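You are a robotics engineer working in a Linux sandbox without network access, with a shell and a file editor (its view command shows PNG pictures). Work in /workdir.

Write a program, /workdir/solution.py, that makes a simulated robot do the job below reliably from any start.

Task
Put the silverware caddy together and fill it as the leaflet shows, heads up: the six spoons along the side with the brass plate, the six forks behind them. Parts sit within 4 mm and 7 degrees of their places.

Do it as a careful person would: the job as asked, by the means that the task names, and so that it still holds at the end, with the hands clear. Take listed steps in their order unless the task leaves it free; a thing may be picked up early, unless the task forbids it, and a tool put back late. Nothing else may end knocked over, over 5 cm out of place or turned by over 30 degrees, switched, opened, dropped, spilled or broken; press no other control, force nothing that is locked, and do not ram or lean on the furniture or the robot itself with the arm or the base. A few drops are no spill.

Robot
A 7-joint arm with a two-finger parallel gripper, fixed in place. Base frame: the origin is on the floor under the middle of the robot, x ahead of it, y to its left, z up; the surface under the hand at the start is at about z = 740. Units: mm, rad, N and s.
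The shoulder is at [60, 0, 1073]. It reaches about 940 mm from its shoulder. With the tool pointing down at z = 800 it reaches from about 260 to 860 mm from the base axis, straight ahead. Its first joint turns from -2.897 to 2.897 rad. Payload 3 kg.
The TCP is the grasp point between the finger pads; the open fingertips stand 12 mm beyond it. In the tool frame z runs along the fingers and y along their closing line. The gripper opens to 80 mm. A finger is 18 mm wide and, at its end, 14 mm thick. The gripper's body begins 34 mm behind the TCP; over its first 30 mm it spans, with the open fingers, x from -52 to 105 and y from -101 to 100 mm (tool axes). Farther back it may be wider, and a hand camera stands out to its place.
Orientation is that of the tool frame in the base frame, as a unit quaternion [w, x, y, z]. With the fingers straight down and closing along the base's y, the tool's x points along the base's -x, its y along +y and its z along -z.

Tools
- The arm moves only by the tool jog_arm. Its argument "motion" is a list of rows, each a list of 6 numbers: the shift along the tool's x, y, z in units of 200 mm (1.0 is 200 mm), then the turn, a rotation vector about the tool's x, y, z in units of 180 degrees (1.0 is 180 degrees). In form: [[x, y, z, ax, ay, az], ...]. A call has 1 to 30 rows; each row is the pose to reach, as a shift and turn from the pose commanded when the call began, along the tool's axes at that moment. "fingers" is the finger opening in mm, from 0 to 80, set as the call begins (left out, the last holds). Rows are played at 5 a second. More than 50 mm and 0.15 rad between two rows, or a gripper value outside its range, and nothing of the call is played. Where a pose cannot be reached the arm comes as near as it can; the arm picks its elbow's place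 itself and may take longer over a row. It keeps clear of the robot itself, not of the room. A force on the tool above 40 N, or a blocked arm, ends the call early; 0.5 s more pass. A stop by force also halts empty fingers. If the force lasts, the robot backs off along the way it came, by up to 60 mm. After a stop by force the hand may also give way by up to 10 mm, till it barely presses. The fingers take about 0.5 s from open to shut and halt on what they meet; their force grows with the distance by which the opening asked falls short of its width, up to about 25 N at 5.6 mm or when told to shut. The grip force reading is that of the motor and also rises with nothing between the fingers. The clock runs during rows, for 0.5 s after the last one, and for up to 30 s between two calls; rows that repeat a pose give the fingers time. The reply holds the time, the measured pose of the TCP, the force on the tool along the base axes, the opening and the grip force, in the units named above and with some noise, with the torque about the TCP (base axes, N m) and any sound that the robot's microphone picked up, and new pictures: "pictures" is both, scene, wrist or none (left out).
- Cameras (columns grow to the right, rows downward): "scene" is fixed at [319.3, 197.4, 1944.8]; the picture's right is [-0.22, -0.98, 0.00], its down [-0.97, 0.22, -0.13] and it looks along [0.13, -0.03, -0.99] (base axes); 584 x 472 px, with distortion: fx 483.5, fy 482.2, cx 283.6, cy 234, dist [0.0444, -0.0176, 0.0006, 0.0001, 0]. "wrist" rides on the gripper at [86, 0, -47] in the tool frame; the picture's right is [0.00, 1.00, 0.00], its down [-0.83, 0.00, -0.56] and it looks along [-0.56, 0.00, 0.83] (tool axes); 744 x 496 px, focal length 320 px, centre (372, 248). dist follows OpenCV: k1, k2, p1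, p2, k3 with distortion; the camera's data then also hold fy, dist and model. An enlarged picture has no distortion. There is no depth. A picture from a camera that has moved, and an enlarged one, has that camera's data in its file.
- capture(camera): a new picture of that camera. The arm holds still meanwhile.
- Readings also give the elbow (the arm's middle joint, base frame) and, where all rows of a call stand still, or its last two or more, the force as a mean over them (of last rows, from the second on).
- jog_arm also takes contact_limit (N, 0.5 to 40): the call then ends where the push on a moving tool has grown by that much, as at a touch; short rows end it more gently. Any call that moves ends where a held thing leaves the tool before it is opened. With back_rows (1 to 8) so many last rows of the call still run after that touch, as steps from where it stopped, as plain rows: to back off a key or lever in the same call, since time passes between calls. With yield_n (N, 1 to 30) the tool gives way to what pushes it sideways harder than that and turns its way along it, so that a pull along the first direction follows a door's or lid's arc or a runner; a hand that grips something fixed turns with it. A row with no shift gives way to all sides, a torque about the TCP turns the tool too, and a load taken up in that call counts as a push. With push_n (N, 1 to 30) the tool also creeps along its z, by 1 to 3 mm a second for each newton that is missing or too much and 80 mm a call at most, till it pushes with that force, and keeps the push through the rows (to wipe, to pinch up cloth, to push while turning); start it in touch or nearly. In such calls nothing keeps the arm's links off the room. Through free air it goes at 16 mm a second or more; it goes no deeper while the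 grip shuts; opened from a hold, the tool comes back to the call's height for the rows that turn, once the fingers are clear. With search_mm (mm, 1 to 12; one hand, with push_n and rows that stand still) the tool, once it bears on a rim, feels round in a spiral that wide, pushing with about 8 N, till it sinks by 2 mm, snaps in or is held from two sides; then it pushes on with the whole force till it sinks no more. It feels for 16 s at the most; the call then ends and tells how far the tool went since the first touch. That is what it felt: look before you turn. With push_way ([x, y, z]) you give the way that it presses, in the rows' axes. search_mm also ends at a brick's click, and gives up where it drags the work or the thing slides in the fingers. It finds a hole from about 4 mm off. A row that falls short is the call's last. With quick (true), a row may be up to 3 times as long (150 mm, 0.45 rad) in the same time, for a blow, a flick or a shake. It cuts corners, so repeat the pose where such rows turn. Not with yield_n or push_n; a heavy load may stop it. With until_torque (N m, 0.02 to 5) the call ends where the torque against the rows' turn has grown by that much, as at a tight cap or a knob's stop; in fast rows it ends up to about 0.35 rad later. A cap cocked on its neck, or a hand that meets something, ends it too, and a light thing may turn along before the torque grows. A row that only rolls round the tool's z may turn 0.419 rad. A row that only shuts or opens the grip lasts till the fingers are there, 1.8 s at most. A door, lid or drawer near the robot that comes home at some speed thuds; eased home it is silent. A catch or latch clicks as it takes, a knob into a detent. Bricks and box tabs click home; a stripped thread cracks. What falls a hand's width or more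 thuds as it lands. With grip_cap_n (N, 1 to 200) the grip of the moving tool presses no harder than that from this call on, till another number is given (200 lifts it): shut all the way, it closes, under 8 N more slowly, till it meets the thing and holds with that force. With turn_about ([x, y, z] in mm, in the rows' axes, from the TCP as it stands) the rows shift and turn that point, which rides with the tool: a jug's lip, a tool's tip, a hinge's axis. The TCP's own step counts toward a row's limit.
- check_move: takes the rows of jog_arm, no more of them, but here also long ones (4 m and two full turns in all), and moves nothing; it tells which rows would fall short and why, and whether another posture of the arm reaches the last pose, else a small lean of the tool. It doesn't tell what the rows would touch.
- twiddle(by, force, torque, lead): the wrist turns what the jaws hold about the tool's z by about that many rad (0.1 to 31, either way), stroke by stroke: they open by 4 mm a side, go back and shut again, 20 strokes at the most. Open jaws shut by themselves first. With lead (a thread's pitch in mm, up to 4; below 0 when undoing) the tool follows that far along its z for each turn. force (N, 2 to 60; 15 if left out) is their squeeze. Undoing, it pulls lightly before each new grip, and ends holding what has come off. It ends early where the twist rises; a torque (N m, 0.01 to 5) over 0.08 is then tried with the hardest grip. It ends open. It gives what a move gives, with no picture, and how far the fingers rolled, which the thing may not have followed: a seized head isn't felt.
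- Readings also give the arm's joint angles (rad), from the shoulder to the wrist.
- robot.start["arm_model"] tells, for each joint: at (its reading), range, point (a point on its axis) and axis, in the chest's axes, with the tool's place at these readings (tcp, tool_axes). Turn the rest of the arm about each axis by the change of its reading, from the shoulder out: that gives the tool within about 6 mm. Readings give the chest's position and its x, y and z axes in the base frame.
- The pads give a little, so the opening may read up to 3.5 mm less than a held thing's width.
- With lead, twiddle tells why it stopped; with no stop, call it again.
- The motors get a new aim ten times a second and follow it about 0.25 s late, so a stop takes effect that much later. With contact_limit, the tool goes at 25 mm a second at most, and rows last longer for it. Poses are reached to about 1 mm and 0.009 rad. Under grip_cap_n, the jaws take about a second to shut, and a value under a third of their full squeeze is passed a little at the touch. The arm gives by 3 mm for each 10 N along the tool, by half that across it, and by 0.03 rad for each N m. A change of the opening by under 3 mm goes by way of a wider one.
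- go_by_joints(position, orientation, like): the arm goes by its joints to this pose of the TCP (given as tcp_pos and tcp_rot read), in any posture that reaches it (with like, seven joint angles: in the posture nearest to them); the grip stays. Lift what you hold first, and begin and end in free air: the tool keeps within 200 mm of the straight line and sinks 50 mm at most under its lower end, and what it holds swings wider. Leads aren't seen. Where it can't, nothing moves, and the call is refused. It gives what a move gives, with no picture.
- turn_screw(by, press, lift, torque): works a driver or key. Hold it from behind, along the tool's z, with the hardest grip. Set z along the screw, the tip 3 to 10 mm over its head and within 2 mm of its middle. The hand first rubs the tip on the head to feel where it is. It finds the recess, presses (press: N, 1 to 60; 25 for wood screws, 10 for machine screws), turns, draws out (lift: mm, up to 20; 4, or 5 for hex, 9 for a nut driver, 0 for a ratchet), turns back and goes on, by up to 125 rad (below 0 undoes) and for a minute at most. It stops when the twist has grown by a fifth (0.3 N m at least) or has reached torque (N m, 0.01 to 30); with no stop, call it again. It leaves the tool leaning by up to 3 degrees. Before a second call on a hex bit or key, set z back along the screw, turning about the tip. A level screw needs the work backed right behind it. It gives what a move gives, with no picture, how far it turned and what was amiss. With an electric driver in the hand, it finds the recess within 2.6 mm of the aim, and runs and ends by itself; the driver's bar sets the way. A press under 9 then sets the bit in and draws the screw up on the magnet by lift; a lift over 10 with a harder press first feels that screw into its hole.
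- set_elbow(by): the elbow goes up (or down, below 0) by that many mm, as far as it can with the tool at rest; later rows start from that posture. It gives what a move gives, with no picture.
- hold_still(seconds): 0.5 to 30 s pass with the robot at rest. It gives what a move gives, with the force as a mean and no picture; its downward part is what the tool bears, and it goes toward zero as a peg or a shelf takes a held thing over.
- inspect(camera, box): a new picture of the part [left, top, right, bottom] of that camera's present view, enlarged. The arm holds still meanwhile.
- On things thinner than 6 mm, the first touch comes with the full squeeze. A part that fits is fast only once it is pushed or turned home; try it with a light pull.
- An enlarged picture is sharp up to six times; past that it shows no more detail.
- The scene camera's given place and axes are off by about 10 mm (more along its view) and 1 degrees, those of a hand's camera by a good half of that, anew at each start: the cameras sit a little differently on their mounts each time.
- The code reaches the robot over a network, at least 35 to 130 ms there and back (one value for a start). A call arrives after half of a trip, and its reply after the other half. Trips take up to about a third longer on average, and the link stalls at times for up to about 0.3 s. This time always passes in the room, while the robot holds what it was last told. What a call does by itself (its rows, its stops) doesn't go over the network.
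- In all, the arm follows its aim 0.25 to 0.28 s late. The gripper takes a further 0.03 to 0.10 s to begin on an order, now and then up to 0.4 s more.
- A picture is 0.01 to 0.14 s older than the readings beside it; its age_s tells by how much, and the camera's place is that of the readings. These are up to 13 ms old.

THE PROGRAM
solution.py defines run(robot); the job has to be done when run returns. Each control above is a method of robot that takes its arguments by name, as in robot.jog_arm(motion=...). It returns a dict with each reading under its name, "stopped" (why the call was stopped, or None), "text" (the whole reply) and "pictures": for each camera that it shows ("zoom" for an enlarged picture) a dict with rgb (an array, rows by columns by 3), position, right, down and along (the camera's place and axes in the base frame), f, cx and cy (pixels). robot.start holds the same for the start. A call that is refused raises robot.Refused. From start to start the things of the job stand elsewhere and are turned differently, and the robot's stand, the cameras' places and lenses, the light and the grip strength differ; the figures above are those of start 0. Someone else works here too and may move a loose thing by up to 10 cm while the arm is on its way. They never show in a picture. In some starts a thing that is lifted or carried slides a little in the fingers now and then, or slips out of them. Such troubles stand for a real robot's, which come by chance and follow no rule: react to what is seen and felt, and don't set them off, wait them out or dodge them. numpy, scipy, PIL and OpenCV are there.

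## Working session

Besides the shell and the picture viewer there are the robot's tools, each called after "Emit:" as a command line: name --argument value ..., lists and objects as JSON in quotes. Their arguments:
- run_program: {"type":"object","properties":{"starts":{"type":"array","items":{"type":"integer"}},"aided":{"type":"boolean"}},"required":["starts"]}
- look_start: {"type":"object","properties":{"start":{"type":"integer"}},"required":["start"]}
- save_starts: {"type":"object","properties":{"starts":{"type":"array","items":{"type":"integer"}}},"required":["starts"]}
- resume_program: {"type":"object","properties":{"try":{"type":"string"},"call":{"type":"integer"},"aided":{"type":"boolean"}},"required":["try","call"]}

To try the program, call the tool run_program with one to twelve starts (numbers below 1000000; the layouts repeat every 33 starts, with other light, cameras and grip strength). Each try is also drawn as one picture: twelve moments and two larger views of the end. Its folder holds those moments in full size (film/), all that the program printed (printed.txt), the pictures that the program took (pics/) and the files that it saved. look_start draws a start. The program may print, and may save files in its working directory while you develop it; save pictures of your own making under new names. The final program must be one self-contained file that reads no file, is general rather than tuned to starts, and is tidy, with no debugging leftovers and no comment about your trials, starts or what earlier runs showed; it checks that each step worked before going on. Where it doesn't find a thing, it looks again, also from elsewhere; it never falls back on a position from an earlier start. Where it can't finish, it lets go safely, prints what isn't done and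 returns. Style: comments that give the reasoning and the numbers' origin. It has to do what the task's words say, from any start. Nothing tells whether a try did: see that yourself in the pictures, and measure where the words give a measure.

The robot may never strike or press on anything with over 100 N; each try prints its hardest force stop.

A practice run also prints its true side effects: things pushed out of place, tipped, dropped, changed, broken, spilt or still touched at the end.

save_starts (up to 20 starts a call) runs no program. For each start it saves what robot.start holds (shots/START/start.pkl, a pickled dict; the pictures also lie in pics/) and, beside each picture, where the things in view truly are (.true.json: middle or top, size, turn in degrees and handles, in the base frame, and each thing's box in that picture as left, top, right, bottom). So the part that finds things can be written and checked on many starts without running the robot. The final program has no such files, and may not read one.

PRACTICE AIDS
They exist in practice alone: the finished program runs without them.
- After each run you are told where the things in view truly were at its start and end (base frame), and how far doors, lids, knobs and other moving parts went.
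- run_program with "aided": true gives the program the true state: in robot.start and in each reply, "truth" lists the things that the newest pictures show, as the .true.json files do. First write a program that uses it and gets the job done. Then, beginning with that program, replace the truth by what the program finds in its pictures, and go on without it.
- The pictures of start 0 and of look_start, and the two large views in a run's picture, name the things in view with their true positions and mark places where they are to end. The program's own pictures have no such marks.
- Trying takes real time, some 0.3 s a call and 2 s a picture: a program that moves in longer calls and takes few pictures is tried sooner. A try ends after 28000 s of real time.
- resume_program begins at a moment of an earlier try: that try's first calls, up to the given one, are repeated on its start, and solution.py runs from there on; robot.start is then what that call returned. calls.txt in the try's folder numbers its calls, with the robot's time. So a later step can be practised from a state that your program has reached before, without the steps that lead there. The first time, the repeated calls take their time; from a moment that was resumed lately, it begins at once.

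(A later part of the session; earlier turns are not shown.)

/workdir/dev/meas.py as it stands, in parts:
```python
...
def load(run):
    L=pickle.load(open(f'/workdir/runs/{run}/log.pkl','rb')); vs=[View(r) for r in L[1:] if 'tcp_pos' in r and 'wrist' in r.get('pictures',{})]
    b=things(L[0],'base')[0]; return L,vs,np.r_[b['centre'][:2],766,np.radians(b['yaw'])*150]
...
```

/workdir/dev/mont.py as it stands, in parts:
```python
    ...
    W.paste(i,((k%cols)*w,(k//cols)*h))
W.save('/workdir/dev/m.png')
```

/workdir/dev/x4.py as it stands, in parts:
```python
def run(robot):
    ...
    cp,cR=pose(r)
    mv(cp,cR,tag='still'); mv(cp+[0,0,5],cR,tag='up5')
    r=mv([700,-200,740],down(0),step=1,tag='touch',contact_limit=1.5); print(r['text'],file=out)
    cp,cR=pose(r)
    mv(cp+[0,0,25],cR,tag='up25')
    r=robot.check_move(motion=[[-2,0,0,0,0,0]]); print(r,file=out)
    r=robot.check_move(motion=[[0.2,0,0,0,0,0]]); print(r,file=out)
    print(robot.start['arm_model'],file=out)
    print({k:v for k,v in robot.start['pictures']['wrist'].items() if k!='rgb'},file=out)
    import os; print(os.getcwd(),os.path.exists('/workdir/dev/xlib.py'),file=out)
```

View /workdir/dev/m1.png

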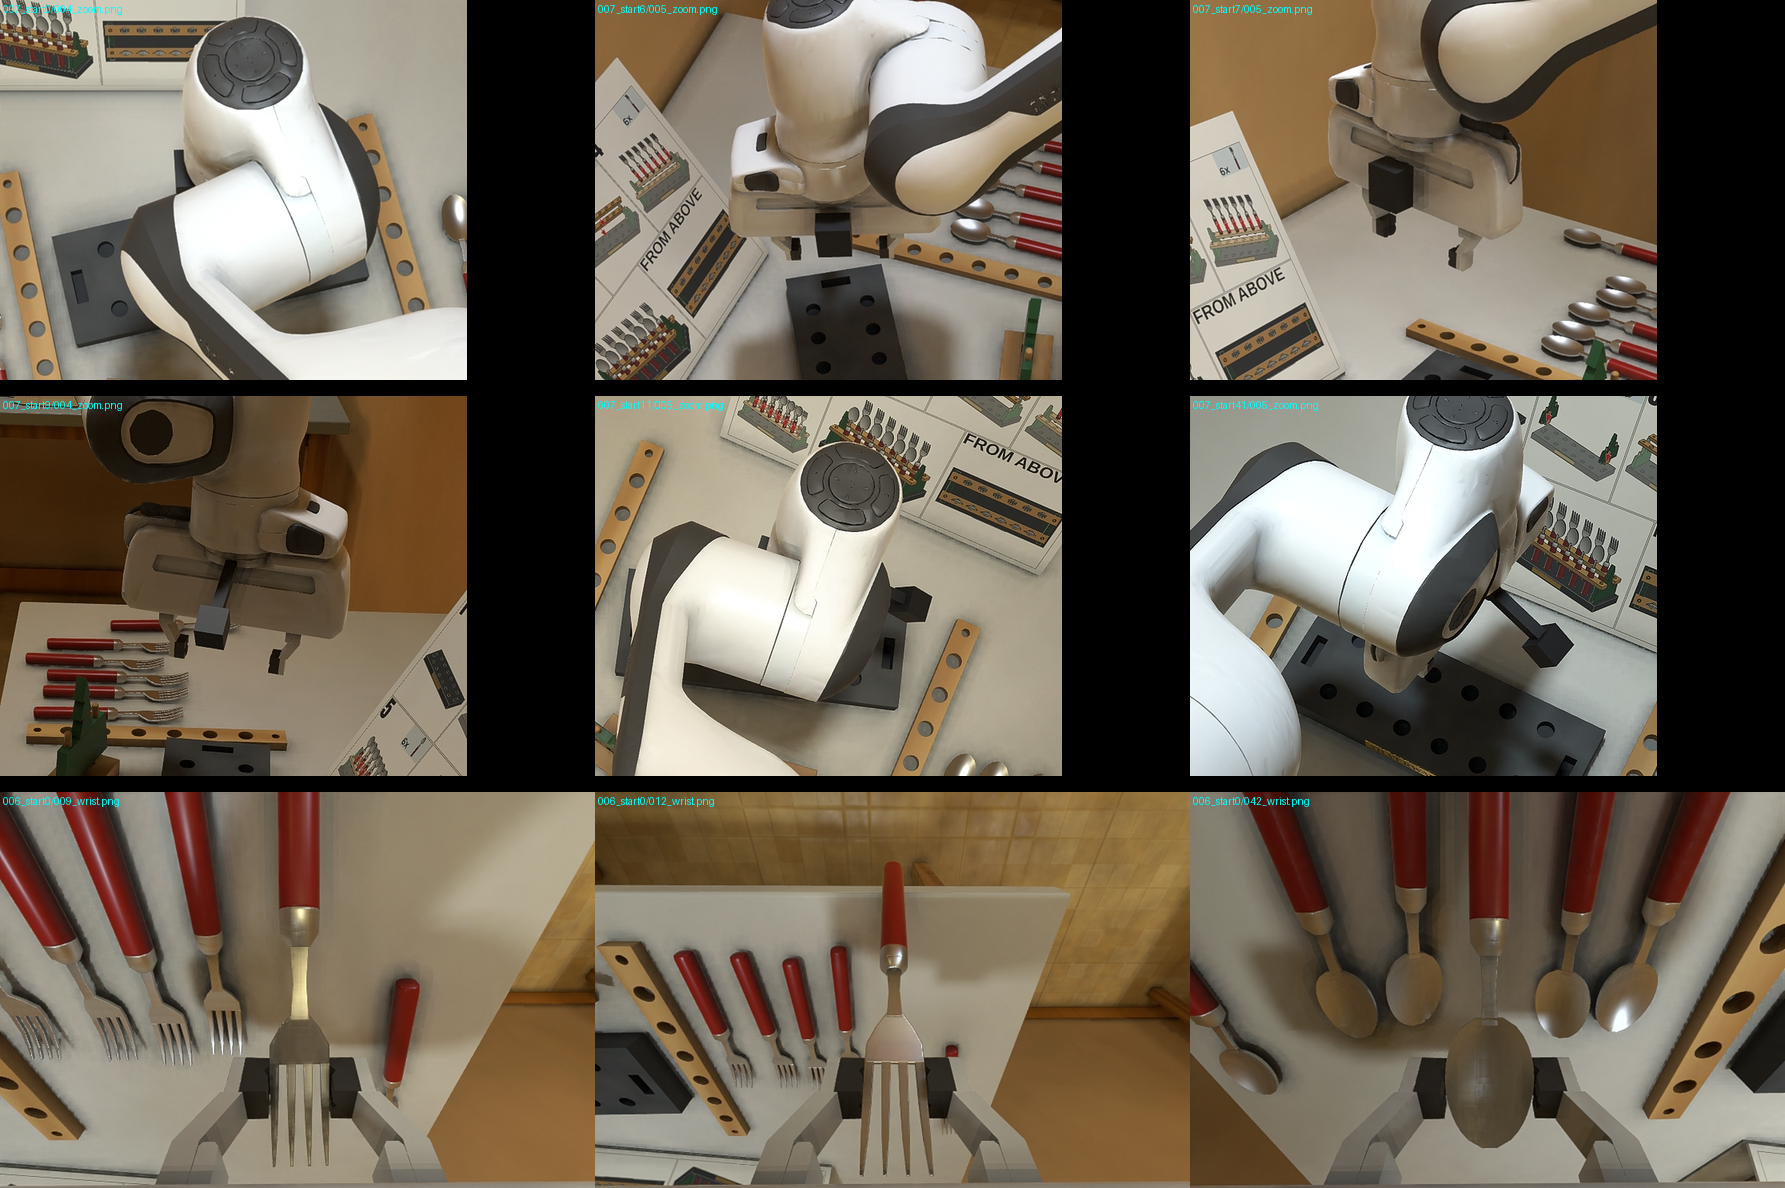

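```bash
mkdir -p /workdir/src; cd /workdir/src; cat > a_kit.py <<'EOF'
"""Build the silverware caddy and fill it, in the order of the leaflet.

The hand camera is first calibrated on the caddy's base. Then the two ends go
into the slots, the two rails onto the pegs, the forks into the row away from
the brass plate and the spoons into the row beside it. A piece of cutlery lies
flat but has to go in upright, so it is pinched lightly by the edges of its
head and raised with its handle's end resting on the table: it swings down
between the fingers and can be lowered into its hole from above.

Every part is looked for afresh before it is gripped, measured in the hand
before it is fitted, and looked at in its place afterwards.

Lengths are in mm. Poses are 4 x 4 matrices in the robot's base frame.
"""

import itertools

import cv2
import numpy as np
from scipy.ndimage import map_coordinates
from scipy.spatial import ConvexHull
from scipy.spatial.transform import Rotation

UP = np.array([0.0, 0.0, 1.0])


class Trouble(Exception):
    """A step did not go as planned; the message says what was seen or felt."""


# ---------------------------------------------------------------- poses

def shift(x=0.0, y=0.0, z=0.0):
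    pose = np.eye(4)
    pose[:3, 3] = x, y, z
    return pose


def turn(x=0.0, y=0.0, z=0.0):
    """Rotation by a rotation vector in degrees."""
    pose = np.eye(4)
    pose[:3, :3] = Rotation.from_rotvec([x, y, z], degrees=True).as_matrix()
    return pose


def twist(six):
    """Pose from a shift in mm and a rotation vector in degrees."""
    return shift(*six[:3]) @ turn(*six[3:])


def inverse(pose):
    return np.linalg.inv(pose)


def carry(pose, points):
    """Points given in the frame of the pose, in the outer frame."""
    return np.asarray(points, float) @ pose[:3, :3].T + pose[:3, 3]


def rotation_vector(pose):
    return Rotation.from_matrix(pose[:3, :3]).as_rotvec(degrees=True)


def norm(vectors):
    return np.linalg.norm(vectors, axis=-1)


def wrap(angle, period=360.0):
    return (angle + period / 2) % period - period / 2


def heading(vector):
    return np.degrees(np.arctan2(vector[1], vector[0]))


def direction(angle):
    return turn(z=angle)[:3, 0]


def angle_between(a, b):
    return np.degrees(np.arctan2(norm(np.cross(a, b)), np.dot(a, b)))


def placed_at(pose, point):
    """The same orientation at another point."""
    return shift(*(point - pose[:3, 3])) @ pose


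# ---------------------------------------------------------------- the kit
# All sizes were measured on the parts in enlarged, rectified pictures.

# Weights on red, green and blue that make a surface stand out from its
# surroundings. They are used on differences across an edge, so that neither
# the brightness nor the colour cast of a camera matters.
RED = np.array([1.0, -1.0, 0.0])
GREEN = np.array([-1.0, 1.0, 0.0])
WOOD = np.array([1.0, 0.0, -1.0])
DARK = np.array([-1.0, -1.0, -1.0]) / 3


class Solid:
    """A convex lump of a part: its faces, and points along its edges."""

    def __init__(self, corners, colour=None, spacing=3.0):
        corners = np.array(corners, float)
        hull = ConvexHull(corners)
        self.colour = colour
        self.corners = corners[hull.vertices]
        self.faces = np.unique(hull.equations.round(4), axis=0)
        rows = []
        for face, neighbours in enumerate(hull.neighbors):
            for k, other in enumerate(neighbours):
                first, second = hull.equations[[face, other], :3]
                if other < face or first @ second > 0.9999:
                    continue
                a, b = corners[np.delete(hull.simplices[face], k)]
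                count = int(np.ceil(norm(b - a) / spacing))
                for part in (np.arange(count) + 0.5) / count:
                    rows.append([a + part * (b - a), (b - a) / norm(b - a), first, second])
        self.points, self.tangents, self.first, self.second = np.array(rows).transpose(1, 0, 2)

    def entry(self, eye, points, margin=0.0):
        """Where rays from the eye enter the solid: 1 at their point, inf for a miss."""
        room = margin - (self.faces[:, :3] @ eye + self.faces[:, 3])
        rate = (points - eye) @ self.faces[:, :3].T
        crossing = room / np.where(abs(rate) < 1e-9, 1e-9, rate)
        enter = np.where(rate < 0, crossing, 0.0).max(1)
        leave = np.where(rate < 0, np.inf, crossing).min(1)
        return np.where(enter < leave, enter, np.inf)


class Shape:
    """A part: convex solids, and the rims of the holes in its top face."""

    def __init__(self, solids, rims=()):
        self.solids = solids
        self.corners = np.vstack([solid.corners for solid in solids])
        self.points = np.vstack([self.corners] + [solid.points for solid in solids])
        self.low, self.high = self.corners.min(0), self.corners.max(0)
        self.middle = (self.low + self.high) / 2
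        self.rims = np.vstack(rims) if rims else np.zeros((0, 2, 3))


def block(xs, ys, zs, colour=None):
    return Solid(list(itertools.product(xs, ys, zs)), colour)


def lathe(profile, colour=None, x=0.0, sides=20):
    """A round solid along z, from pairs of radius and height."""
    ring = [direction(angle) for angle in np.arange(sides) * 360 / sides]
    return Solid([r * way + [x, 0, z] for r, z in profile for way in ring], colour)


def plate(outline, faces, colour=None):
    """A flat solid, from pairs of half width and height, between two values of y."""
    return Solid([(side * x, y, z) for x, z in outline for side in (-1, 1) for y in faces], colour)


def round_rim(x, y, z, radius):
    angles = np.arange(20) * 18
    return np.array([[radius * direction(a) + [x, y, z], direction(a + 90)] for a in angles])


def slot_rim(x):
    long = [[[x + side * 6.5, y, 0], [0, 1, 0]] for side in (-1, 1) for y in range(-15, 16, 3)]
    short = [[[x + dx, side * 18.5, 0], [1, 0, 0]] for side in (-1, 1) for dx in (-3, 0, 3)]
    return np.array(long + short, float)


HOLES_X = (-110.0, -66.0, -22.0, 22.0, 66.0, 110.0)   # along the base, 44 apart
ROW_Y = {"spoon": -34.0, "fork": 34.0}                # the brass plate is on the side of -y
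SLOT_X = 147.0
BASE_HEIGHT = 26.0
SOCKET_DEPTH = 12.0
TENON = 18.0
SHOULDER_HEIGHT = 50.0      # the rails rest on the ends this far over the base
PEG_TOP = 67.0
RAIL_THICKNESS = 12.0
HOLDER_HEIGHT = 23.0
HANDLE_RADIUS = 7.5
HANDLE_LENGTH = 96.0
CUTLERY = ("fork", "spoon")

# Origin in the middle of the top face.
BASE = Shape([block((-165, 165), (-62, 62), (-BASE_HEIGHT, 0), DARK)],
             [round_rim(x, y, 0, 9.25) for x in HOLES_X for y in ROW_Y.values()]
             + [slot_rim(-SLOT_X), slot_rim(SLOT_X)])

# Origin in the middle of the body's underside, x along its width.
END = Shape([plate([(56, 0), (56, 12), (49, SHOULDER_HEIGHT)], (-6, 6), GREEN),
             plate([(17.5, SHOULDER_HEIGHT), (7.5, 72)], (-6, 6), GREEN),
             plate([(14, 72), (5, 93)], (-6, 6), GREEN),
             plate([(10, 93), (0.2, 118)], (-6, 6), GREEN),
             block((-18, 18), (-6, 6), (-TENON, 0))]
            + [lathe([(4, SHOULDER_HEIGHT), (4, PEG_TOP)], x=y, sides=10) for y in ROW_Y.values()])

# The wooden block that an end stands in at first, in the frame of that end.
HOLDER = Shape([block((-40, 40), (-31, 31), (-HOLDER_HEIGHT, 0))])

# Origin in the middle of the underside, x along its length.
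RAIL = Shape([block((-160, 160), (-15, 15), (0, RAIL_THICKNESS), WOOD)],
             [round_rim(x, 0, RAIL_THICKNESS, 9.25) for x in HOLES_X]
             + [round_rim(x, 0, RAIL_THICKNESS, 5) for x in (-SLOT_X, SLOT_X)])

# Origin at the handle's end, z toward the head, the hollow side toward -y.
HANDLE = lathe([(4.5, 0), (6.7, 1.2), (HANDLE_RADIUS, 3.5), (HANDLE_RADIUS, HANDLE_LENGTH)], RED)
STEM = [HANDLE, lathe([(7.5, HANDLE_LENGTH), (5, 108)], sides=10), plate([(3.5, 108), (3.5, 133)], (-2, 2))]
FORK = Shape(STEM + [plate([(4, 133), (12, 145), (12, 190)], (-4, 3))])
SPOON = Shape(STEM + [plate([(17.5 * np.sin(a), 157.5 - 27.5 * np.cos(a))
                             for a in np.radians(np.arange(10, 171, 20))], (-4, 2))])

SHAPES = {"base": BASE, "end": END, "holder": HOLDER, "rail": RAIL, "fork": FORK, "spoon": SPOON}


class Thing:
    """A part and where it is believed to be."""

    def __init__(self, kind, pose):
        self.kind, self.pose = kind, pose

    @property
    def shape(self):
        return SHAPES[self.kind]

    @property
    def middle(self):
        return carry(self.pose, self.shape.middle)

    @property
    def points(self):
        return carry(self.pose, self.shape.points)


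def hand_boxes(opening):
    """The hand as boxes in the tool frame, each as its lowest and highest corner.

    Fingertips, body width and camera reach are the robot's data. The fingers
    thicken from 14 to 27 mm toward the body, which is 64 mm deep but for a
    narrow middle; both were read from pictures of the hand.
    """
    boxes = [[(-33, -101, -100), (33, 101, -34)],
             [(-52, -20, -100), (105, 20, -34)],
             [(-75, -75, -200), (75, 75, -100)]]
    inner = opening / 2
    for half, thick, top, tip in ((9, 14, -7, 12), (10, 20, -15, -7), (11, 27, -34, -15)):
        boxes += [[(-half, inner, top), (half, inner + thick, tip)],
                  [(-half, -inner - thick, top), (half, -inner, tip)]]
    return np.array(boxes, float)


def gap(boxes, pose, points):
    """Least distance of the points from boxes that ride on the pose; below 0 inside."""
    local = carry(inverse(pose), points)
    local = local[norm(local) < 330]
    if not len(local):
        return np.inf
    outside = np.maximum(boxes[:, None, 0] - local, local - boxes[:, None, 1])
    return float((norm(np.maximum(outside, 0)) + np.minimum(outside.max(2), 0)).min())
EOF
cat > b_see.py <<'EOF'


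# ---------------------------------------------------------------- seeing

# The hand camera in the tool frame as the robot's data give it. It really sits
# up to a centimetre and a degree from there, which calibrate() measures.
NOMINAL_MOUNT = shift(86, 0, -47) @ turn(y=-34.1) @ turn(z=90)

# Added to colour values before a logarithm, so that the grain of nearly black
# pixels does not pass for colour.
BLACK_LEVEL = 12.0


class View:
    """One picture, with the pose that the tool and the fingers had in it."""

    def __init__(self, picture, tool, opening, mount):
        self.rgb = np.asarray(picture["rgb"], np.float32)
        self.size = np.array(self.rgb.shape[1::-1])
        self.focal = picture["f"]
        # The given centre counts from the picture's corner, arrays from the first pixel's middle.
        self.centre = np.array([picture["cx"], picture["cy"]]) - 0.5
        self.tool, self.mount = tool, mount
        side = opening / 2
        self.fingers = [Solid([(x, way * y, z) for x in (-11, 11) for y, z in
                               ((side, 13), (side + 15, 13), (side + 28, -20), (side + 28, -40), (side, -40))],
                              spacing=50) for way in (-1, 1)]

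    @property
    def camera(self):
        return self.tool @ self.mount

    def project(self, points):
        local = carry(inverse(self.camera), points)
        return local[..., :2] / np.maximum(local[..., 2:], 1e-3) * self.focal + self.centre

    def onto(self, pixels, height):
        """The points at that height which these pixels show."""
        flat = (np.asarray(pixels, float) - self.centre) / self.focal
        rays = np.concatenate([flat, np.ones_like(flat[..., :1])], -1) @ self.camera[:3, :3].T
        eye = self.camera[:3, 3]
        return eye + rays * (height - eye[2]) / np.minimum(rays[..., 2:], -1e-3)

    def shows(self, points, others=(), border=3):
        """Which points are in the picture, and behind neither a finger nor one of the others."""
        pixels = self.project(points)
        shown = ((pixels > border) & (pixels < self.size - 1 - border)).all(-1)
        eye = self.camera[:3, 3]
        for pose, solids in [(self.tool, self.fingers)] + [(t.pose, t.shape.solids) for t in others]:
            back = inverse(pose)
            for solid in solids:
                shown[shown] = solid.entry(carry(back, eye), carry(back, points[shown]), 1.5) > 0.97
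        return shown

    def colours(self, pixels):
        where = np.moveaxis(pixels[..., ::-1], -1, 0)
        return np.stack([map_coordinates(self.rgb[..., c], where, order=1, mode="nearest")
                         for c in range(3)], -1)

    def tint(self, colour):
        """For each pixel, how much it has of that colour."""
        return np.log(cv2.GaussianBlur(self.rgb, (0, 0), 0.8) + BLACK_LEVEL) @ colour.astype(np.float32)


def find_edges(view, pixels, normals, colour, reach):
    """Search along the normals for the step from a colour to its surroundings.

    Without a colour any step will do. Gives its offset in pixels and its
    contrast, as a logarithmic ratio; 0 where there is no step.
    """
    steps = np.arange(-reach - 2, reach + 2.1, 0.5)
    line = pixels[:, None] + normals[:, None] * steps[:, None]
    along = normals[:, None, ::-1] * [1, -1]
    profile = sum(view.colours(line + k * along) for k in (-1, 0, 1)) / 3
    logs = np.log(profile + BLACK_LEVEL)
    slope = profile[:, 1:-5] + profile[:, 2:-4] - profile[:, 4:-2] - profile[:, 5:-1]
    contrast = logs[:, :-6] - logs[:, 6:]
    if colour is None:
        slope, contrast = norm(slope), norm(contrast) / np.sqrt(3)
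    else:
        slope, contrast = np.maximum(slope @ colour, 0), np.maximum(contrast @ colour, 0)
    # The slope of the plain values places the edge without bias; the contrast
    # only vouches for it, so it is capped.
    score = slope * np.minimum(contrast, 0.3)
    best = np.clip(score.argmax(1), 1, score.shape[1] - 2)
    rows = np.arange(len(pixels))
    before, peak, after = (score[rows, best + k] for k in (-1, 0, 1))
    between = np.clip((before - after) / np.minimum(before - 2 * peak + after, -1e-6), -1, 1) / 4
    return steps[3:-3][best] + between, contrast[rows, best] * (peak >= np.maximum(before, after))


def contour(view, solid, pose):
    """Points and tangents, in the base frame, of a solid's outline in this view."""
    sight = carry(inverse(pose), view.camera[:3, 3]) - solid.points
    on_outline = (sight * solid.first).sum(1) * (sight * solid.second).sum(1) < 0
    return carry(pose, solid.points[on_outline]), solid.tangents[on_outline] @ pose[:3, :3].T


def edge_normals(view, points, tangents):
    """Pixels of points on an edge, and the edge's normal in the picture there."""
    pixels = view.project(points)
    along = view.project(points + 0.1 * tangents) - pixels
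    return pixels, along[:, ::-1] * [1, -1] / np.maximum(norm(along), 1e-9)[:, None]


def measure_edges(view, thing, others, reach):
    """Compare the edges that a thing should show with the picture.

    For each point of its coloured outline and of its rims: the point, how its
    pixel moves along the edge's normal per mm, the offset in pixels of the
    edge that was found, and whether one was found at all.
    """
    back, eye = inverse(thing.pose), view.camera[:3, 3]
    coloured = [solid for solid in thing.shape.solids if solid.colour is not None]
    groups = []
    for solid in coloured:
        points, tangents = contour(view, solid, thing.pose)
        keep = view.shows(points, others)
        for other in thing.shape.solids:
            # A lump of the same colour spoils the outline even from behind.
            if other is not solid:
                entry = other.entry(carry(back, eye), carry(back, points), 1.0 if other in coloured else -0.5)
                keep &= entry > (1e9 if other in coloured else 0.97)
        groups.append((points[keep], tangents[keep], solid))
    # Rims repeat, so they may only take part once the outline has the thing nearly in place.
    if len(thing.shape.rims) and reach <= 4 and carry(back, eye)[2] > thing.shape.high[2]:
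        points = carry(thing.pose, thing.shape.rims[:, 0])
        keep = view.shows(points, others)
        groups.append((points[keep], thing.shape.rims[keep, 1] @ thing.pose[:3, :3].T, None))

    found = []
    for points, tangents, solid in groups:
        pixels, normals = edge_normals(view, points, tangents)
        if solid is None:
            offsets, contrast = find_edges(view, pixels, normals, None, min(reach, 2.5))
        else:
            inward = carry(thing.pose, solid.corners.mean(0)) - points
            inward -= tangents * (inward * tangents).sum(1)[:, None]
            normals *= -np.sign(((view.project(points + 0.01 * inward) - pixels) * normals).sum(1))[:, None]
            offsets, contrast = find_edges(view, pixels, normals, solid.colour, reach)
        rate = np.stack([((view.project(points + 0.01 * axis) - pixels) * normals).sum(1)
                         for axis in np.eye(3)], 1) / 0.01
        # 0.1 is a step of a tenth in brightness or colour, well over the grain.
        found.append((points, rate, offsets, contrast > 0.1))
    return [np.concatenate(column) for column in zip(*found)]


# How far a fit may move a thing: mm along and degrees about the axes of a frame.
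FLAT = (30, 30, 0, 0, 0, 15)
FREE = (15, 15, 15, 8, 8, 8)


def fit(views, thing, freedom=FLAT, frame=None, others=(), reaches=(10, 6, 3, 2), mount_freedom=None):
    """Move a thing until its edges lie on those in the pictures.

    Gives the share of its visible edges that then match, and their number.
    The thing turns about its middle unless a frame is given. With
    mount_freedom the camera's place on the hand is fitted along with it.
    """
    frame = shift(*thing.middle) if frame is None else frame
    spread = np.concatenate([freedom, np.zeros(6) if mount_freedom is None else mount_freedom]).astype(float)
    free = spread > 0
    moved = np.zeros(12)
    others = [other for other in others if other is not thing and norm(other.middle - thing.middle) < 400]
    for reach in reaches:
        rows, offsets = [], []
        for view in views:
            points, rate, offset, found = measure_edges(view, thing, others, reach)
            parts = []
            for sign, axes in ((1, frame), (-1, view.camera)):
                local, push = carry(inverse(axes), points[found]), sign * rate[found] @ axes[:3, :3]
                parts += [push, np.radians(np.cross(local, push))]
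            rows.append(np.hstack(parts)[:, free])
            offsets.append(offset[found])
        rows, offsets = np.vstack(rows), np.concatenate(offsets)
        step = np.zeros(12)
        # Least squares with Cauchy weights that narrow, so that edges of other things drop out.
        for scale in np.geomspace(reach, max(reach / 5, 0.4), 8):
            weight = 1 / (1 + ((offsets - rows @ step[free]) / scale) ** 2)
            normal = rows.T @ (rows * weight[:, None]) + np.diag(spread[free] ** -2)
            step[free] = np.linalg.solve(normal, rows.T @ (offsets * weight) - moved[free] / spread[free] ** 2)
        moved += step
        thing.pose = frame @ twist(step[:6]) @ inverse(frame) @ thing.pose
        for view in views:
            view.mount = view.mount @ twist(step[6:])
    return agreement(views, thing, others)


def agreement(views, thing, others=()):
    """Share of a thing's visible edge points with an edge within 1.5 pixels, and their number."""
    hits = []
    for view in views:
        _, _, offsets, found = measure_edges(view, thing, others, 2.5)
        hits.append(found & (abs(offsets) < 1.5))
    hits = np.concatenate(hits)
    return (hits.mean() if len(hits) else 0.0), len(hits)


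def find_bars(view, colour, height, length, width, least):
    """Places and headings of flat bars of a colour, clearest first.

    The picture is laid out on the level of the bars. A bar has to stand out
    from a strip on each of its four sides by the given least contrast, which
    keeps shadows, the floor and the table's edge from passing for one.
    """
    cell = width / 7 if width < 50 else 5.0
    count = int(900 / cell)
    origin = view.onto(view.centre - [0, 70], height)
    axis = (np.arange(count) - count / 2) * cell
    grid = origin + np.stack(np.broadcast_arrays(axis[None], axis[:, None], 0), -1)
    pixels = view.project(grid).astype(np.float32)
    flat = cv2.remap(view.tint(colour), pixels[..., 0], pixels[..., 1], cv2.INTER_LINEAR)
    known = view.shows(grid.reshape(-1, 3)).reshape(count, count).astype(np.float32)
    long, wide, strip = round(length / cell), round(width / cell), 4

    def mean(values, weights, size, offset):
        total, share = (np.roll(cv2.blur(image, size), offset, (1, 0)) for image in (values, weights))
        return np.where(share > 0.3, total / np.maximum(share, 0.3), np.nan)

    best = np.zeros((count, count), np.float32)
    best_heading = np.zeros_like(best)
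    for angle in np.arange(0, 180, min(6, 45 * width / length)):
        matrix = cv2.getRotationMatrix2D((count / 2, count / 2), angle, 1)
        layers = [cv2.warpAffine(image, matrix, (count, count)) for image in (flat * known, known)]
        beside, beyond = wide // 2 + strip, long // 2 + strip
        inside = mean(*layers, (long, wide), (0, 0))
        sides = np.fmax(*(mean(*layers, (long, strip), (0, k * beside)) for k in (-1, 1)))
        tips = np.fmax(*(mean(*layers, (strip, wide), (k * beyond, 0)) for k in (-1, 1)))
        score = np.nan_to_num(inside - np.fmax(sides, (sides + tips) / 2))
        score = cv2.warpAffine(score, matrix, (count, count), flags=cv2.WARP_INVERSE_MAP | cv2.INTER_LINEAR)
        best_heading[score > best] = angle
        best = np.maximum(best, score)

    bars = []
    while best.max() > least and len(bars) < 14:
        cell_at = np.unravel_index(best.argmax(), best.shape)
        pose = shift(*grid[cell_at]) @ turn(z=best_heading[cell_at])
        bars.append(pose)
        local = abs(carry(inverse(pose), grid))
        best[(local[..., 0] < length) & (local[..., 1] < width * 0.9)] = 0
    return bars
EOF
cd ..; cat > dev/off.py <<'EOF'
# offline helpers: loads the source parts into one namespace
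import glob,pickle,sys,time
import numpy as np
for f in sorted(glob.glob('/workdir/src/*.py')): exec(compile(open(f).read(),f,'exec'))
np.set_printoptions(precision=2,suppress=True,linewidth=170)
def tpose(r):
    w,x,y,z=r['tcp_rot']; T=shift(*r['tcp_pos']); T[:3,:3]=Rotation.from_quat([x,y,z,w]).as_matrix(); return T
def loadlog(run): return pickle.load(open(f'/workdir/runs/{run}/log.pkl','rb'))
def wviews(L,mount=None): return [View(r['pictures']['wrist'],tpose(r),r['width'],NOMINAL_MOUNT if mount is None else mount) for r in L if 'tcp_pos' in r and 'wrist' in r.get('pictures',{})]
def alltruth(L):
    d={}
    for r in L:
        t=r.get('truth',[]); t=t['things'] if isinstance(t,dict) else t
        for x in t: d[(x['name'],tuple(x['centre']))]=x
    return list(d.values())
def draw(view,things,scale=1,label=None):
    im=cv2.resize(np.clip(view.rgb,0,255).astype(np.uint8),None,fx=scale,fy=scale,interpolation=cv2.INTER_CUBIC)
    for t in things:
        P=[contour(view,s,t.pose)[0] for s in t.shape.solids]+[carry(t.pose,t.shape.rims[:,0])]
        col={'fork':(0,255,255),'spoon':(255,0,255)}.get(t.kind,(255,255,0))
        for p in view.project(np.vstack(P)):
            if abs(p).max()<3000: cv2.circle(im,tuple(int(round(v*16)) for v in (p+.5)*scale-.5),8,col,-1,cv2.LINE_AA,4)
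    if label: cv2.putText(im,label,(4,14),0,.5,(0,255,0),1)
    return im
def sheet(ims,cols,name='/workdir/dev/m.png',scale=1):
    h=max(i.shape[0] for i in ims); w=max(i.shape[1] for i in ims)
    W=np.zeros((h*((len(ims)+cols-1)//cols),w*cols,3),np.uint8)
    for k,i in enumerate(ims): W[(k//cols)*h:(k//cols)*h+i.shape[0],(k%cols)*w:(k%cols)*w+i.shape[1]]=i
    cv2.imwrite(name,cv2.resize(W,None,fx=scale,fy=scale,interpolation=cv2.INTER_AREA)[...,::-1])
EOF
cat > dev/t1.py <<'EOF'
exec(open('/workdir/dev/off.py').read())
print(NOMINAL_MOUNT)
for s in (0,6,7,9,11,41):
    L=loadlog(f'007_start{s}'); V=wviews(L[1:]); T=alltruth(L)
    b=[t for t in T if 'base' in t['name']][0]; print(s,b['centre'],b['yaw'])
    for v in V[:5]:
        t0=time.time(); bars=find_bars(v,DARK,760,335,130,0.4); t1=time.time()
        out=[]
        for p in bars[:3]:
            th=Thing('base',placed_at(p,np.r_[p[:2,3],766])); q=fit([v],th,FREE,reaches=(14,10,6,3,2))
            out.append(f'{th.pose[:3,3]} {heading(th.pose[:3,0]):.1f} q={q[0]:.2f}/{q[1]}')
        print('   %.2f %.2f'%(t1-t0,time.time()-t1),out)
EOF
python3 dev/t1.py
```

```text
[[  0.    -0.83  -0.56  86.  ]
 [  1.     0.     0.     0.  ]
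 [  0.    -0.56   0.83 -47.  ]
 [  0.     0.     0.     1.  ]]
0 [610.0, 129.0, 753.0] -89.0
   0.23 0.31 ['[609.46 131.42 768.34] 90.7 q=0.48/618', '[341.13 -64.63 779.24] 90.2 q=0.58/223', '[918.1  315.92 764.28] 29.3 q=0.32/382']
   0.20 0.20 ['[613.23 118.36 760.29] 90.7 q=0.43/618', '[985.81 340.61 763.18] 26.6 q=0.45/134']
   0.22 0.28 ['[244.09 538.49 764.76] 103.4 q=0.22/369', '[518.97  37.65 770.01] 25.2 q=0.17/357', '[947.19 337.83 786.27] 32.5 q=0.29/342']
   0.21 0.38 ['[915.72 208.63 774.81] 79.2 q=0.43/520', '[1056.11  -54.59  780.17] 20.7 q=0.21/423', '[613.34 133.43 762.36] 90.5 q=0.51/618']
   0.21 0.25 ['[391.3  222.91 768.73] 48.9 q=0.10/163', '[609.46 113.46 753.68] 90.6 q=0.52/515', '[ 290.58 -344.09  786.7 ] 118.2 q=0.17/245']
6 [416.0, 521.0, 753.0] -16.0
   0.21 0.14 ['[418.01 522.08 764.29] 163.5 q=0.94/618']
   0.20 0.34 ['[417.21 520.74 764.61] 163.5 q=1.00/600', '[619.76 713.94 770.48] 114.1 q=0.36/446', '[784.22 693.49 769.8 ] 29.5 q=0.28/269']
   0.21 0.28 ['[ 83.66 206.36 777.12] 2.0 q=0.45/282', '[415.99 521.87 764.43] 163.5 q=0.98/495', '[ 49.79 938.46 756.03] -2.5 q=0.11/364']
   0.21 0.34 ['[417.61 521.11 764.72] 163.5 q=0.94/618', '[ 14.04 904.84 771.59] 98.1 q=0.21/324', '[136.28 968.05 730.65] -34.1 q=0.05/497']
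   0.21 0.24 ['[416.9  519.35 764.53] 163.5 q=1.00/499', '[244.01 353.14 756.73] 147.6 q=0.21/189', '[807.16 712.72 780.81] 42.2 q=0.35/200']
7 [533.0, 499.0, 753.0] -43.0
   0.21 0.29 ['[531.36 494.76 777.36] 137.8 q=0.94/618', '[602.97 856.03 756.16] 72.8 q=0.35/343', '[920.19 886.03 773.46] 99.0 q=0.40/159']
   0.20 0.26 ['[531.93 493.72 778.06] 137.9 q=1.00/600', '[635.19 703.68 775.05] 140.7 q=0.37/440']
   0.20 0.26 ['[111.99 865.45 759.57] 85.1 q=0.31/542', '[637.02 407.04 777.18] 137.8 q=0.75/280', '[368.42 209.85 745.83] 118.9 q=0.37/168']
   0.20 0.28 ['[529.24 490.73 775.24] 137.8 q=0.94/618', '[648.83 715.62 777.42] 121.6 q=0.34/563']
   0.20 0.29 ['[538.5  487.63 776.33] 137.8 q=0.53/509', '[415.93 172.69 761.17] 135.8 q=0.31/389', '[918.39  35.86 768.27] 145.3 q=0.39/236']
9 [441.0, 484.0, 753.0] -51.0
   0.20 0.28 ['[436.2  481.6  765.07] 130.3 q=0.94/618', '[790.13 900.06 788.64] 25.0 q=0.49/75', '[733.57 523.83 784.21] 127.2 q=0.47/358']
   0.13 0.13 ['[438.2  480.78 766.13] 130.2 q=1.00/600', '[748.87 534.32 766.63] 128.1 q=0.36/343']
   0.13 0.17 ['[ 79.4  952.41 754.82] 71.4 q=0.23/602', '[439.83 475.28 743.12] 128.3 q=0.39/500', '[742.72 560.85 753.18] 143.9 q=0.44/273']
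   0.13 0.14 ['[434.   475.58 773.15] 133.0 q=0.47/618', '[779.71 580.59 761.77] 155.4 q=0.39/443']
   0.13 0.16 ['[196.36 357.87 766.38] 64.9 q=0.26/183', '[447.6  476.11 769.92] 130.3 q=0.50/509', '[734.07  71.84 768.78] -24.3 q=0.33/572']
11 [450.0, 409.0, 753.0] 150.0
   0.16 0.18 ['[450.21 410.66 766.42] 150.3 q=1.00/618', '[733.94 618.3  772.8 ] 38.3 q=0.27/517', '[210.23 216.58 778.8 ] 83.9 q=0.13/230']
   0.13 0.16 ['[450.44 409.83 766.56] 150.3 q=1.00/600', '[877.95 477.38 739.45] 179.7 q=0.22/311', '[780.82 671.02 762.87] 41.0 q=0.57/180']
   0.14 0.17 ['[180.94 161.73 761.53] 176.0 q=0.11/293', '[450.84 402.01 741.19] 148.2 q=0.36/503', '[ 91.73 352.68 685.6 ] 172.8 q=0.25/519']
   0.14 0.16 ['[450.27 409.83 766.41] 150.3 q=0.98/618', '[898.9 413.4 774.9] 124.4 q=0.45/333', '[270.23 314.47 753.44] 50.5 q=0.17/192']
   0.14 0.16 ['[444.08 407.12 741.35] 152.5 q=0.38/498', '[924.51 444.85 741.08] 162.2 q=0.21/423', '[646.27  27.67 782.59] 133.4 q=0.47/168']
41 [538.0, 498.0, 753.0] -46.0
   0.14 0.18 ['[538.05 502.02 772.21] 133.8 q=0.44/618', '[577.82 874.6  754.89] 62.5 q=0.20/205', '[833.78 565.1  745.18] 126.3 q=0.42/414']
   0.13 0.14 ['[542.08 500.55 764.24] 133.8 q=0.44/618', '[831.03 566.8  771.71] 125.4 q=0.28/378']
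   0.16 0.17 ['[127.53 871.37 784.11] 91.2 q=0.09/531', '[530.32 516.26 756.96] 133.7 q=0.56/527', '[398.79 231.63 765.29] 126.2 q=0.35/163']
   0.17 0.20 ['[682.35 961.72 776.34] 52.9 q=0.25/282', '[1029.23  609.09  758.27] 31.6 q=0.43/227', '[540.89 498.84 767.59] 133.6 q=0.48/618']
   0.15 0.14 ['[1058.39  485.77  734.1 ] -2.1 q=0.49/45', '[934.07  92.09 773.79] 88.1 q=0.35/618', '[427.64 590.97 718.73] 147.9 q=0.16/279']
```

```bash
cd /workdir; cat > dev/t1.py <<'EOF'
exec(open('/workdir/dev/off.py').read())
ims=[]
for s,k in ((0,1),(9,2),(41,1),(11,4)):
    L=loadlog(f'007_start{s}'); V=wviews(L[1:]); v=V[k]
    bars=find_bars(v,DARK,760,335,130,0.4)
    ths=[Thing('base',placed_at(p,np.r_[p[:2,3],766])) for p in bars]
    ims.append(draw(v,ths))
    for th in ths: fit([v],th,FREE,reaches=(14,10,6,3,2))
    ims.append(draw(v,ths))
sheet(ims,2)
EOF
python3 dev/t1.py
```

```text
(no output)
```

View /workdir/dev/m.png

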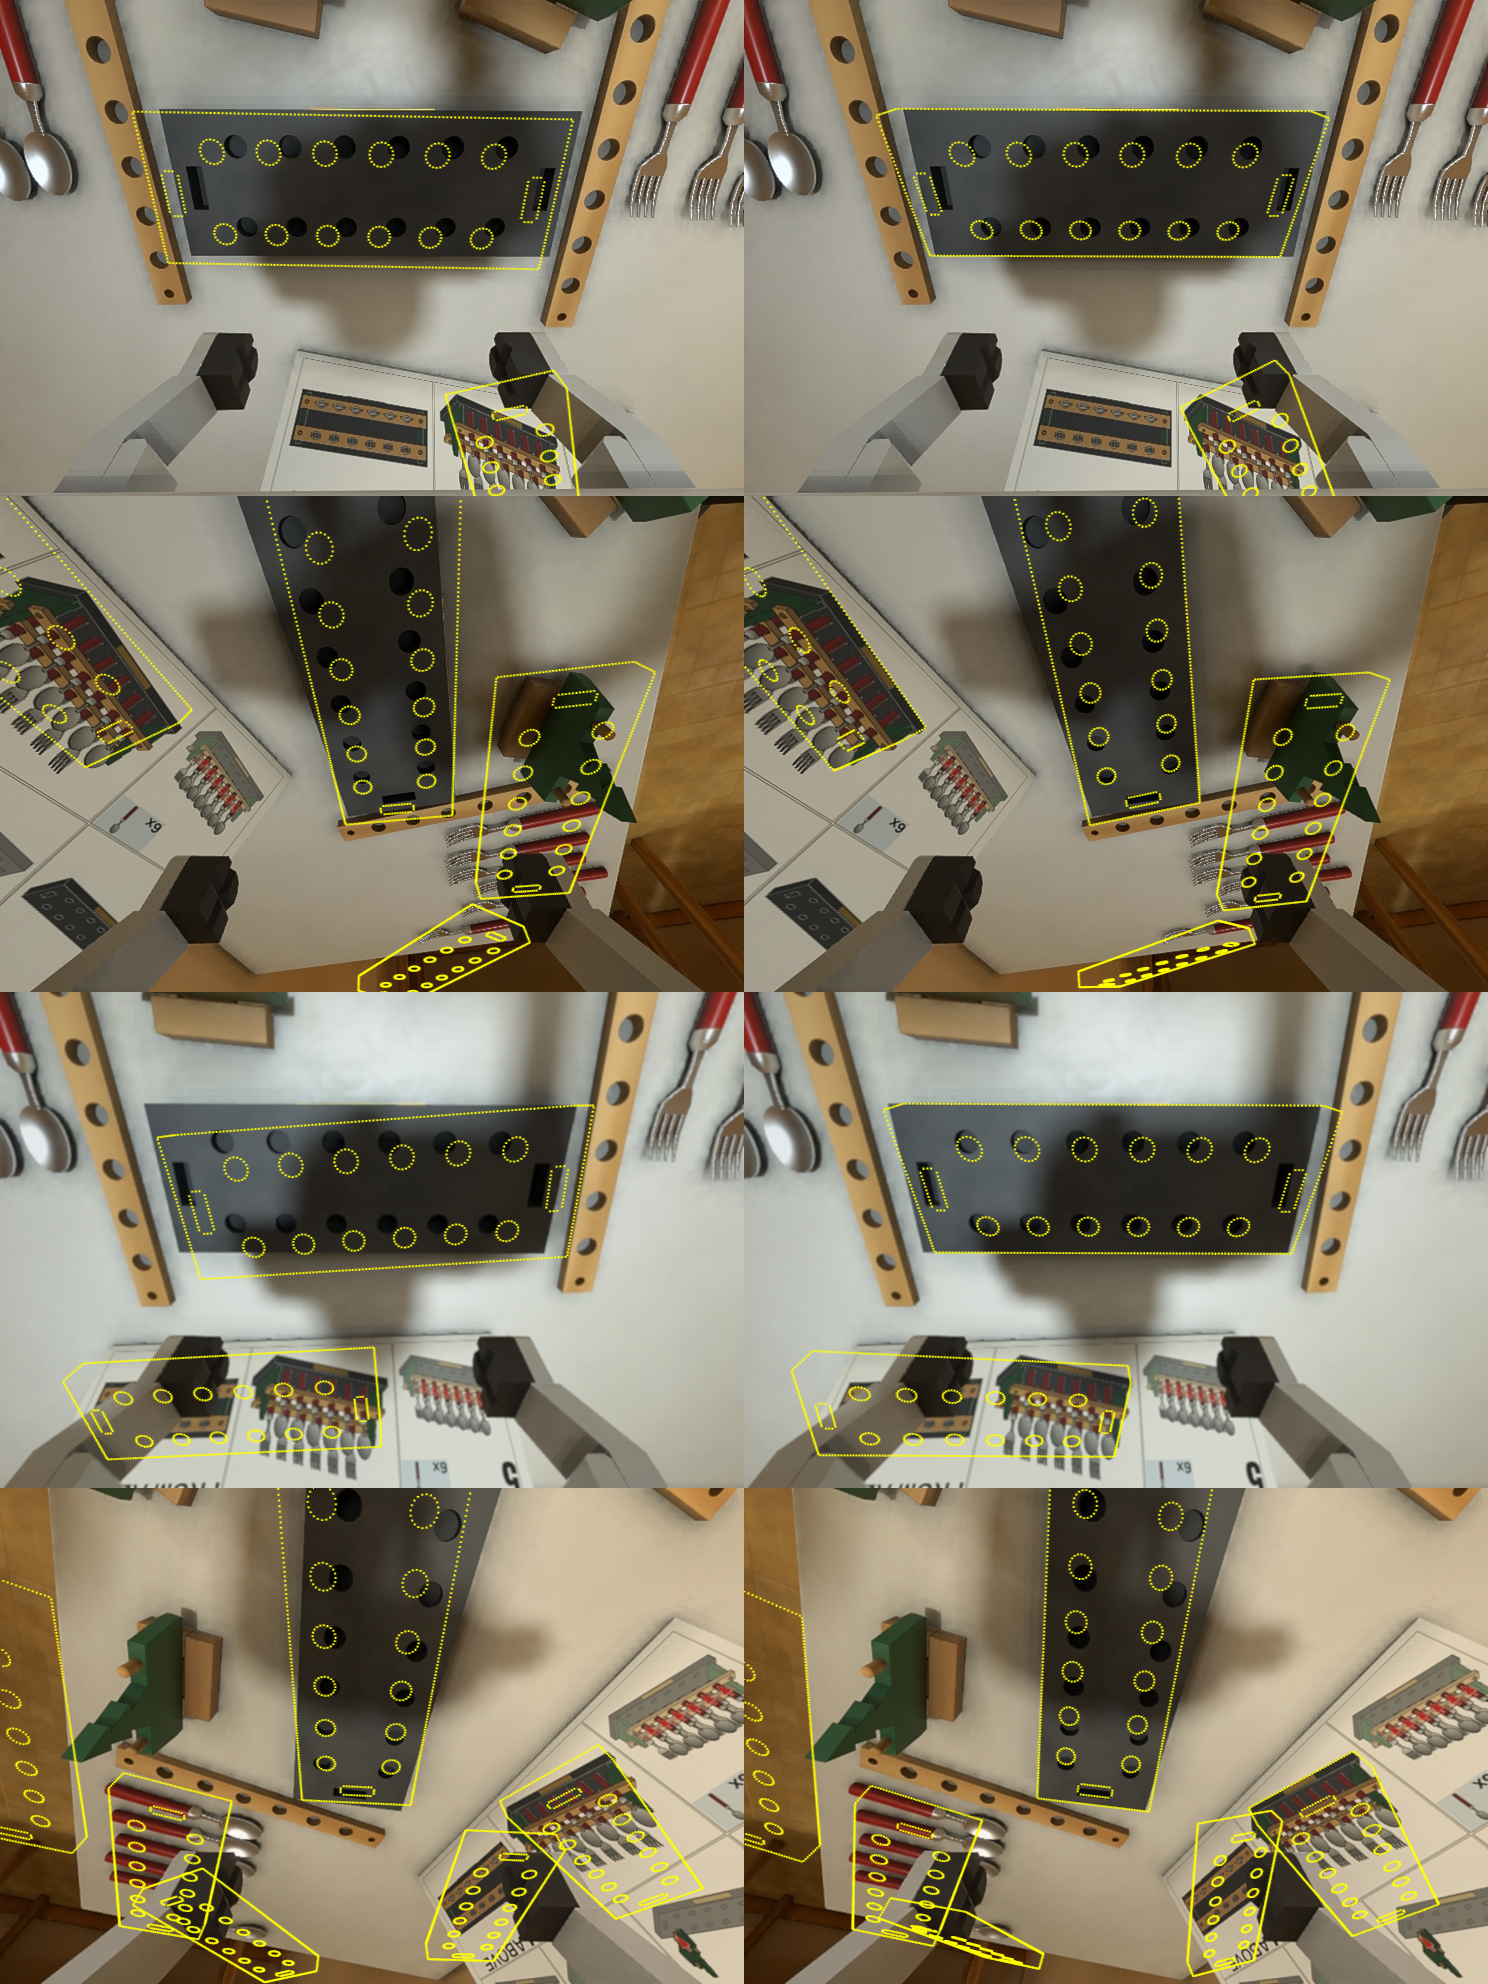

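```bash
cd /workdir; python3 - <<'EOF'
s=open('src/b_see.py').read()
old=s[s.index("        beside, beyond = wide"):s.index("        score = cv2.warpAffine(score")]
new='''        inside = mean(*layers, (long, wide), (0, 0))
        sides = [mean(*layers, (long, strip), (0, k * (wide + strip) // 2)) for k in (-1, 1)]
        tips = [mean(*layers, (strip, wide), (k * (long + strip) // 2, 0)) for k in (-1, 1)]
        # A tip that is out of sight counts like the sides, slightly worse.
        unseen = np.fmax(*sides) + least / 2
        around = sum(np.where(np.isnan(part), unseen, part) for part in sides + tips) / 4
        score = np.nan_to_num((inside - around) * (inside - np.maximum(*sides) > least / 2))
'''
s=s.replace(old,new).replace("long, wide, strip = round(length / cell), round(width / cell), 4","long, wide, strip = round(length / cell) | 1, round(width / cell) | 1, 3")
s=s.replace("min(6, 45 * width / length)","min(4, 45 * width / length)")
open('src/b_see.py','w').write(s)
EOF
cat > dev/t1.py <<'EOF'
exec(open('/workdir/dev/off.py').read())
for s in (0,6,7,9,11,41):
    L=loadlog(f'007_start{s}'); V=wviews(L[1:]); T=alltruth(L)
    b=[t for t in T if 'base' in t['name']][0]; print(s,b['centre'],b['yaw'])
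    for v in V[:5]:
        t0=time.time(); bars=find_bars(v,DARK,762,330,124,0.4); t1=time.time()
        out=[]
        for p in bars[:3]:
            th=Thing('base',placed_at(p,np.r_[p[:2,3],766])); fit([v],th,(30,30,15,0,0,15),reaches=(20,12,6)); q=fit([v],th,(5,5,5,1,1,1),reaches=(6,3,2))
            out.append(f'{th.pose[:3,3]} {heading(th.pose[:3,0]):.1f} q={q[0]:.2f}/{q[1]}')
        print('   %.2f %.2f'%(t1-t0,time.time()-t1),out)
EOF
python3 dev/t1.py
```

```text
0 [610.0, 129.0, 753.0] -89.0
   0.34 0.39 ['[609.47 132.32 763.3 ] 90.8 q=0.42/618', '[1079.34  171.33  568.96] 77.2 q=0.42/618']
   0.31 0.41 ['[610.61 135.95 756.18] 90.6 q=0.46/618', '[901.02 207.15 747.77] 77.7 q=0.53/459']
   0.37 0.54 ['[612.03 140.31 753.18] 90.5 q=0.55/509', '[341.03 428.51 850.05] 80.8 q=0.20/177', '[890.06 233.03 744.24] 90.5 q=0.29/488']
   0.34 0.42 ['[613.51 133.43 761.53] 90.5 q=0.51/618', '[1007.84  408.39  771.69] 57.5 q=0.37/194', '[1224.14 -168.84  671.39] -175.4 q=0.25/301']
   0.34 0.38 ['[279.47 175.78 776.28] 155.2 q=0.08/200', '[609.38 113.44 753.53] 90.6 q=0.52/515', '[826.59 262.42 850.24] 77.2 q=0.42/216']
6 [416.0, 521.0, 753.0] -16.0
   0.36 0.23 ['[417.99 522.07 764.29] 163.5 q=0.94/618']
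   0.36 0.44 ['[417.21 520.74 764.61] 163.5 q=1.00/600', '[636.86 728.41 755.99] 142.4 q=0.23/435']
   0.34 0.43 ['[415.98 521.86 764.42] 163.5 q=0.98/495', '[284.39 202.1  758.8 ] 71.5 q=0.18/265', '[114.93 226.46 783.41] -173.7 q=0.16/303']
   0.35 0.56 ['[417.61 521.12 764.71] 163.5 q=0.94/618', '[ -57.45 1020.48  714.8 ] 92.3 q=0.19/385', '[638.63 739.83 755.27] 145.8 q=0.26/576']
   0.36 0.53 ['[416.9  519.36 764.53] 163.5 q=1.00/499', '[346.74 174.51 728.58] 84.8 q=0.13/282', '[667.81 725.6  758.73] 131.2 q=0.31/474']
7 [533.0, 499.0, 753.0] -43.0
   0.33 0.45 ['[531.35 494.76 777.36] 137.8 q=0.94/618', '[819.84 815.39 543.43] 131.2 q=0.37/618']
   0.37 0.39 ['[531.93 493.72 778.06] 137.9 q=1.00/600', '[756.43 582.43 762.16] 132.1 q=0.37/460']
   0.33 0.63 ['[561.81 440.24 767.1 ] 68.0 q=0.06/454', '[447.19 506.28 762.56] 11.3 q=0.14/618', '[768.51 617.71 763.59] 149.6 q=0.20/349']
   0.40 0.47 ['[529.24 490.73 775.24] 137.8 q=0.94/618', '[674.01 741.23 772.43] 139.6 q=0.26/554']
   0.37 0.64 ['[465.27 528.47 773.31] 40.9 q=0.13/473', '[558.08 470.87 776.48] 137.8 q=0.75/562', '[773.14 590.11 800.43] 132.3 q=0.24/425']
9 [441.0, 484.0, 753.0] -51.0
   0.33 0.37 ['[436.14 481.59 765.05] 130.3 q=0.94/618', '[771.92 558.09 724.19] 130.5 q=0.42/408']
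   0.34 0.38 ['[409.78 514.41 766.11] 130.2 q=0.68/600', '[784.9  564.09 716.46] 127.6 q=0.39/353']
   0.33 0.50 ['[436.37 487.18 764.04] 130.3 q=0.54/508', '[169.68 488.58 711.21] 150.5 q=0.16/588', '[772.21 617.85 738.14] 175.3 q=0.27/254']
   0.34 0.47 ['[410.69 514.82 763.21] 130.2 q=0.63/618', '[885.98 650.9  672.65] 157.2 q=0.38/543']
   0.34 0.46 ['[465.76 451.85 764.52] 130.3 q=0.73/571', '[227.17  54.89 776.41] 137.8 q=0.40/153', '[359.96 171.08 777.26] 69.2 q=0.14/551']
11 [450.0, 409.0, 753.0] 150.0
   0.34 0.42 ['[450.2  410.67 766.42] 150.3 q=1.00/618', '[773.14 534.31 734.75] 118.7 q=0.42/398']
   0.38 0.41 ['[450.44 409.84 766.56] 150.3 q=1.00/600', '[786.16 548.86 759.52] 135.8 q=0.34/349']
   0.34 0.43 ['[218.48 104.52 741.6 ] 87.6 q=0.13/244', '[449.2  408.86 766.7 ] 150.3 q=0.97/501', '[ 50.8  363.02 678.75] 167.5 q=0.24/436']
   0.32 0.41 ['[450.27 409.83 766.41] 150.3 q=0.98/618', '[893.41 475.98 768.47] 12.3 q=0.25/531']
   0.31 0.33 ['[451.06 408.84 766.72] 150.4 q=0.98/499', '[797.71 526.71 761.15] 139.6 q=0.30/401']
41 [538.0, 498.0, 753.0] -46.0
   0.36 0.43 ['[545.08 494.15 758.16] 133.8 q=0.98/618', '[852.87 586.41 715.11] 119.1 q=0.44/418']
   0.36 0.38 ['[544.07 493.42 758.73] 133.8 q=1.00/600', '[853.39 589.18 747.2 ] 144.0 q=0.27/333']
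   0.36 0.21 ['[530.27 516.63 757.12] 133.7 q=0.57/529']
   0.36 0.56 ['[545.99 495.19 759.02] 133.6 q=0.97/618', '[664.59 944.48 780.52] 63.4 q=0.44/241', '[1061.69  530.32  746.2 ] 178.8 q=0.19/285']
   0.37 0.13 ['[443.31 586.62 757.67] 133.8 q=0.61/296']
```

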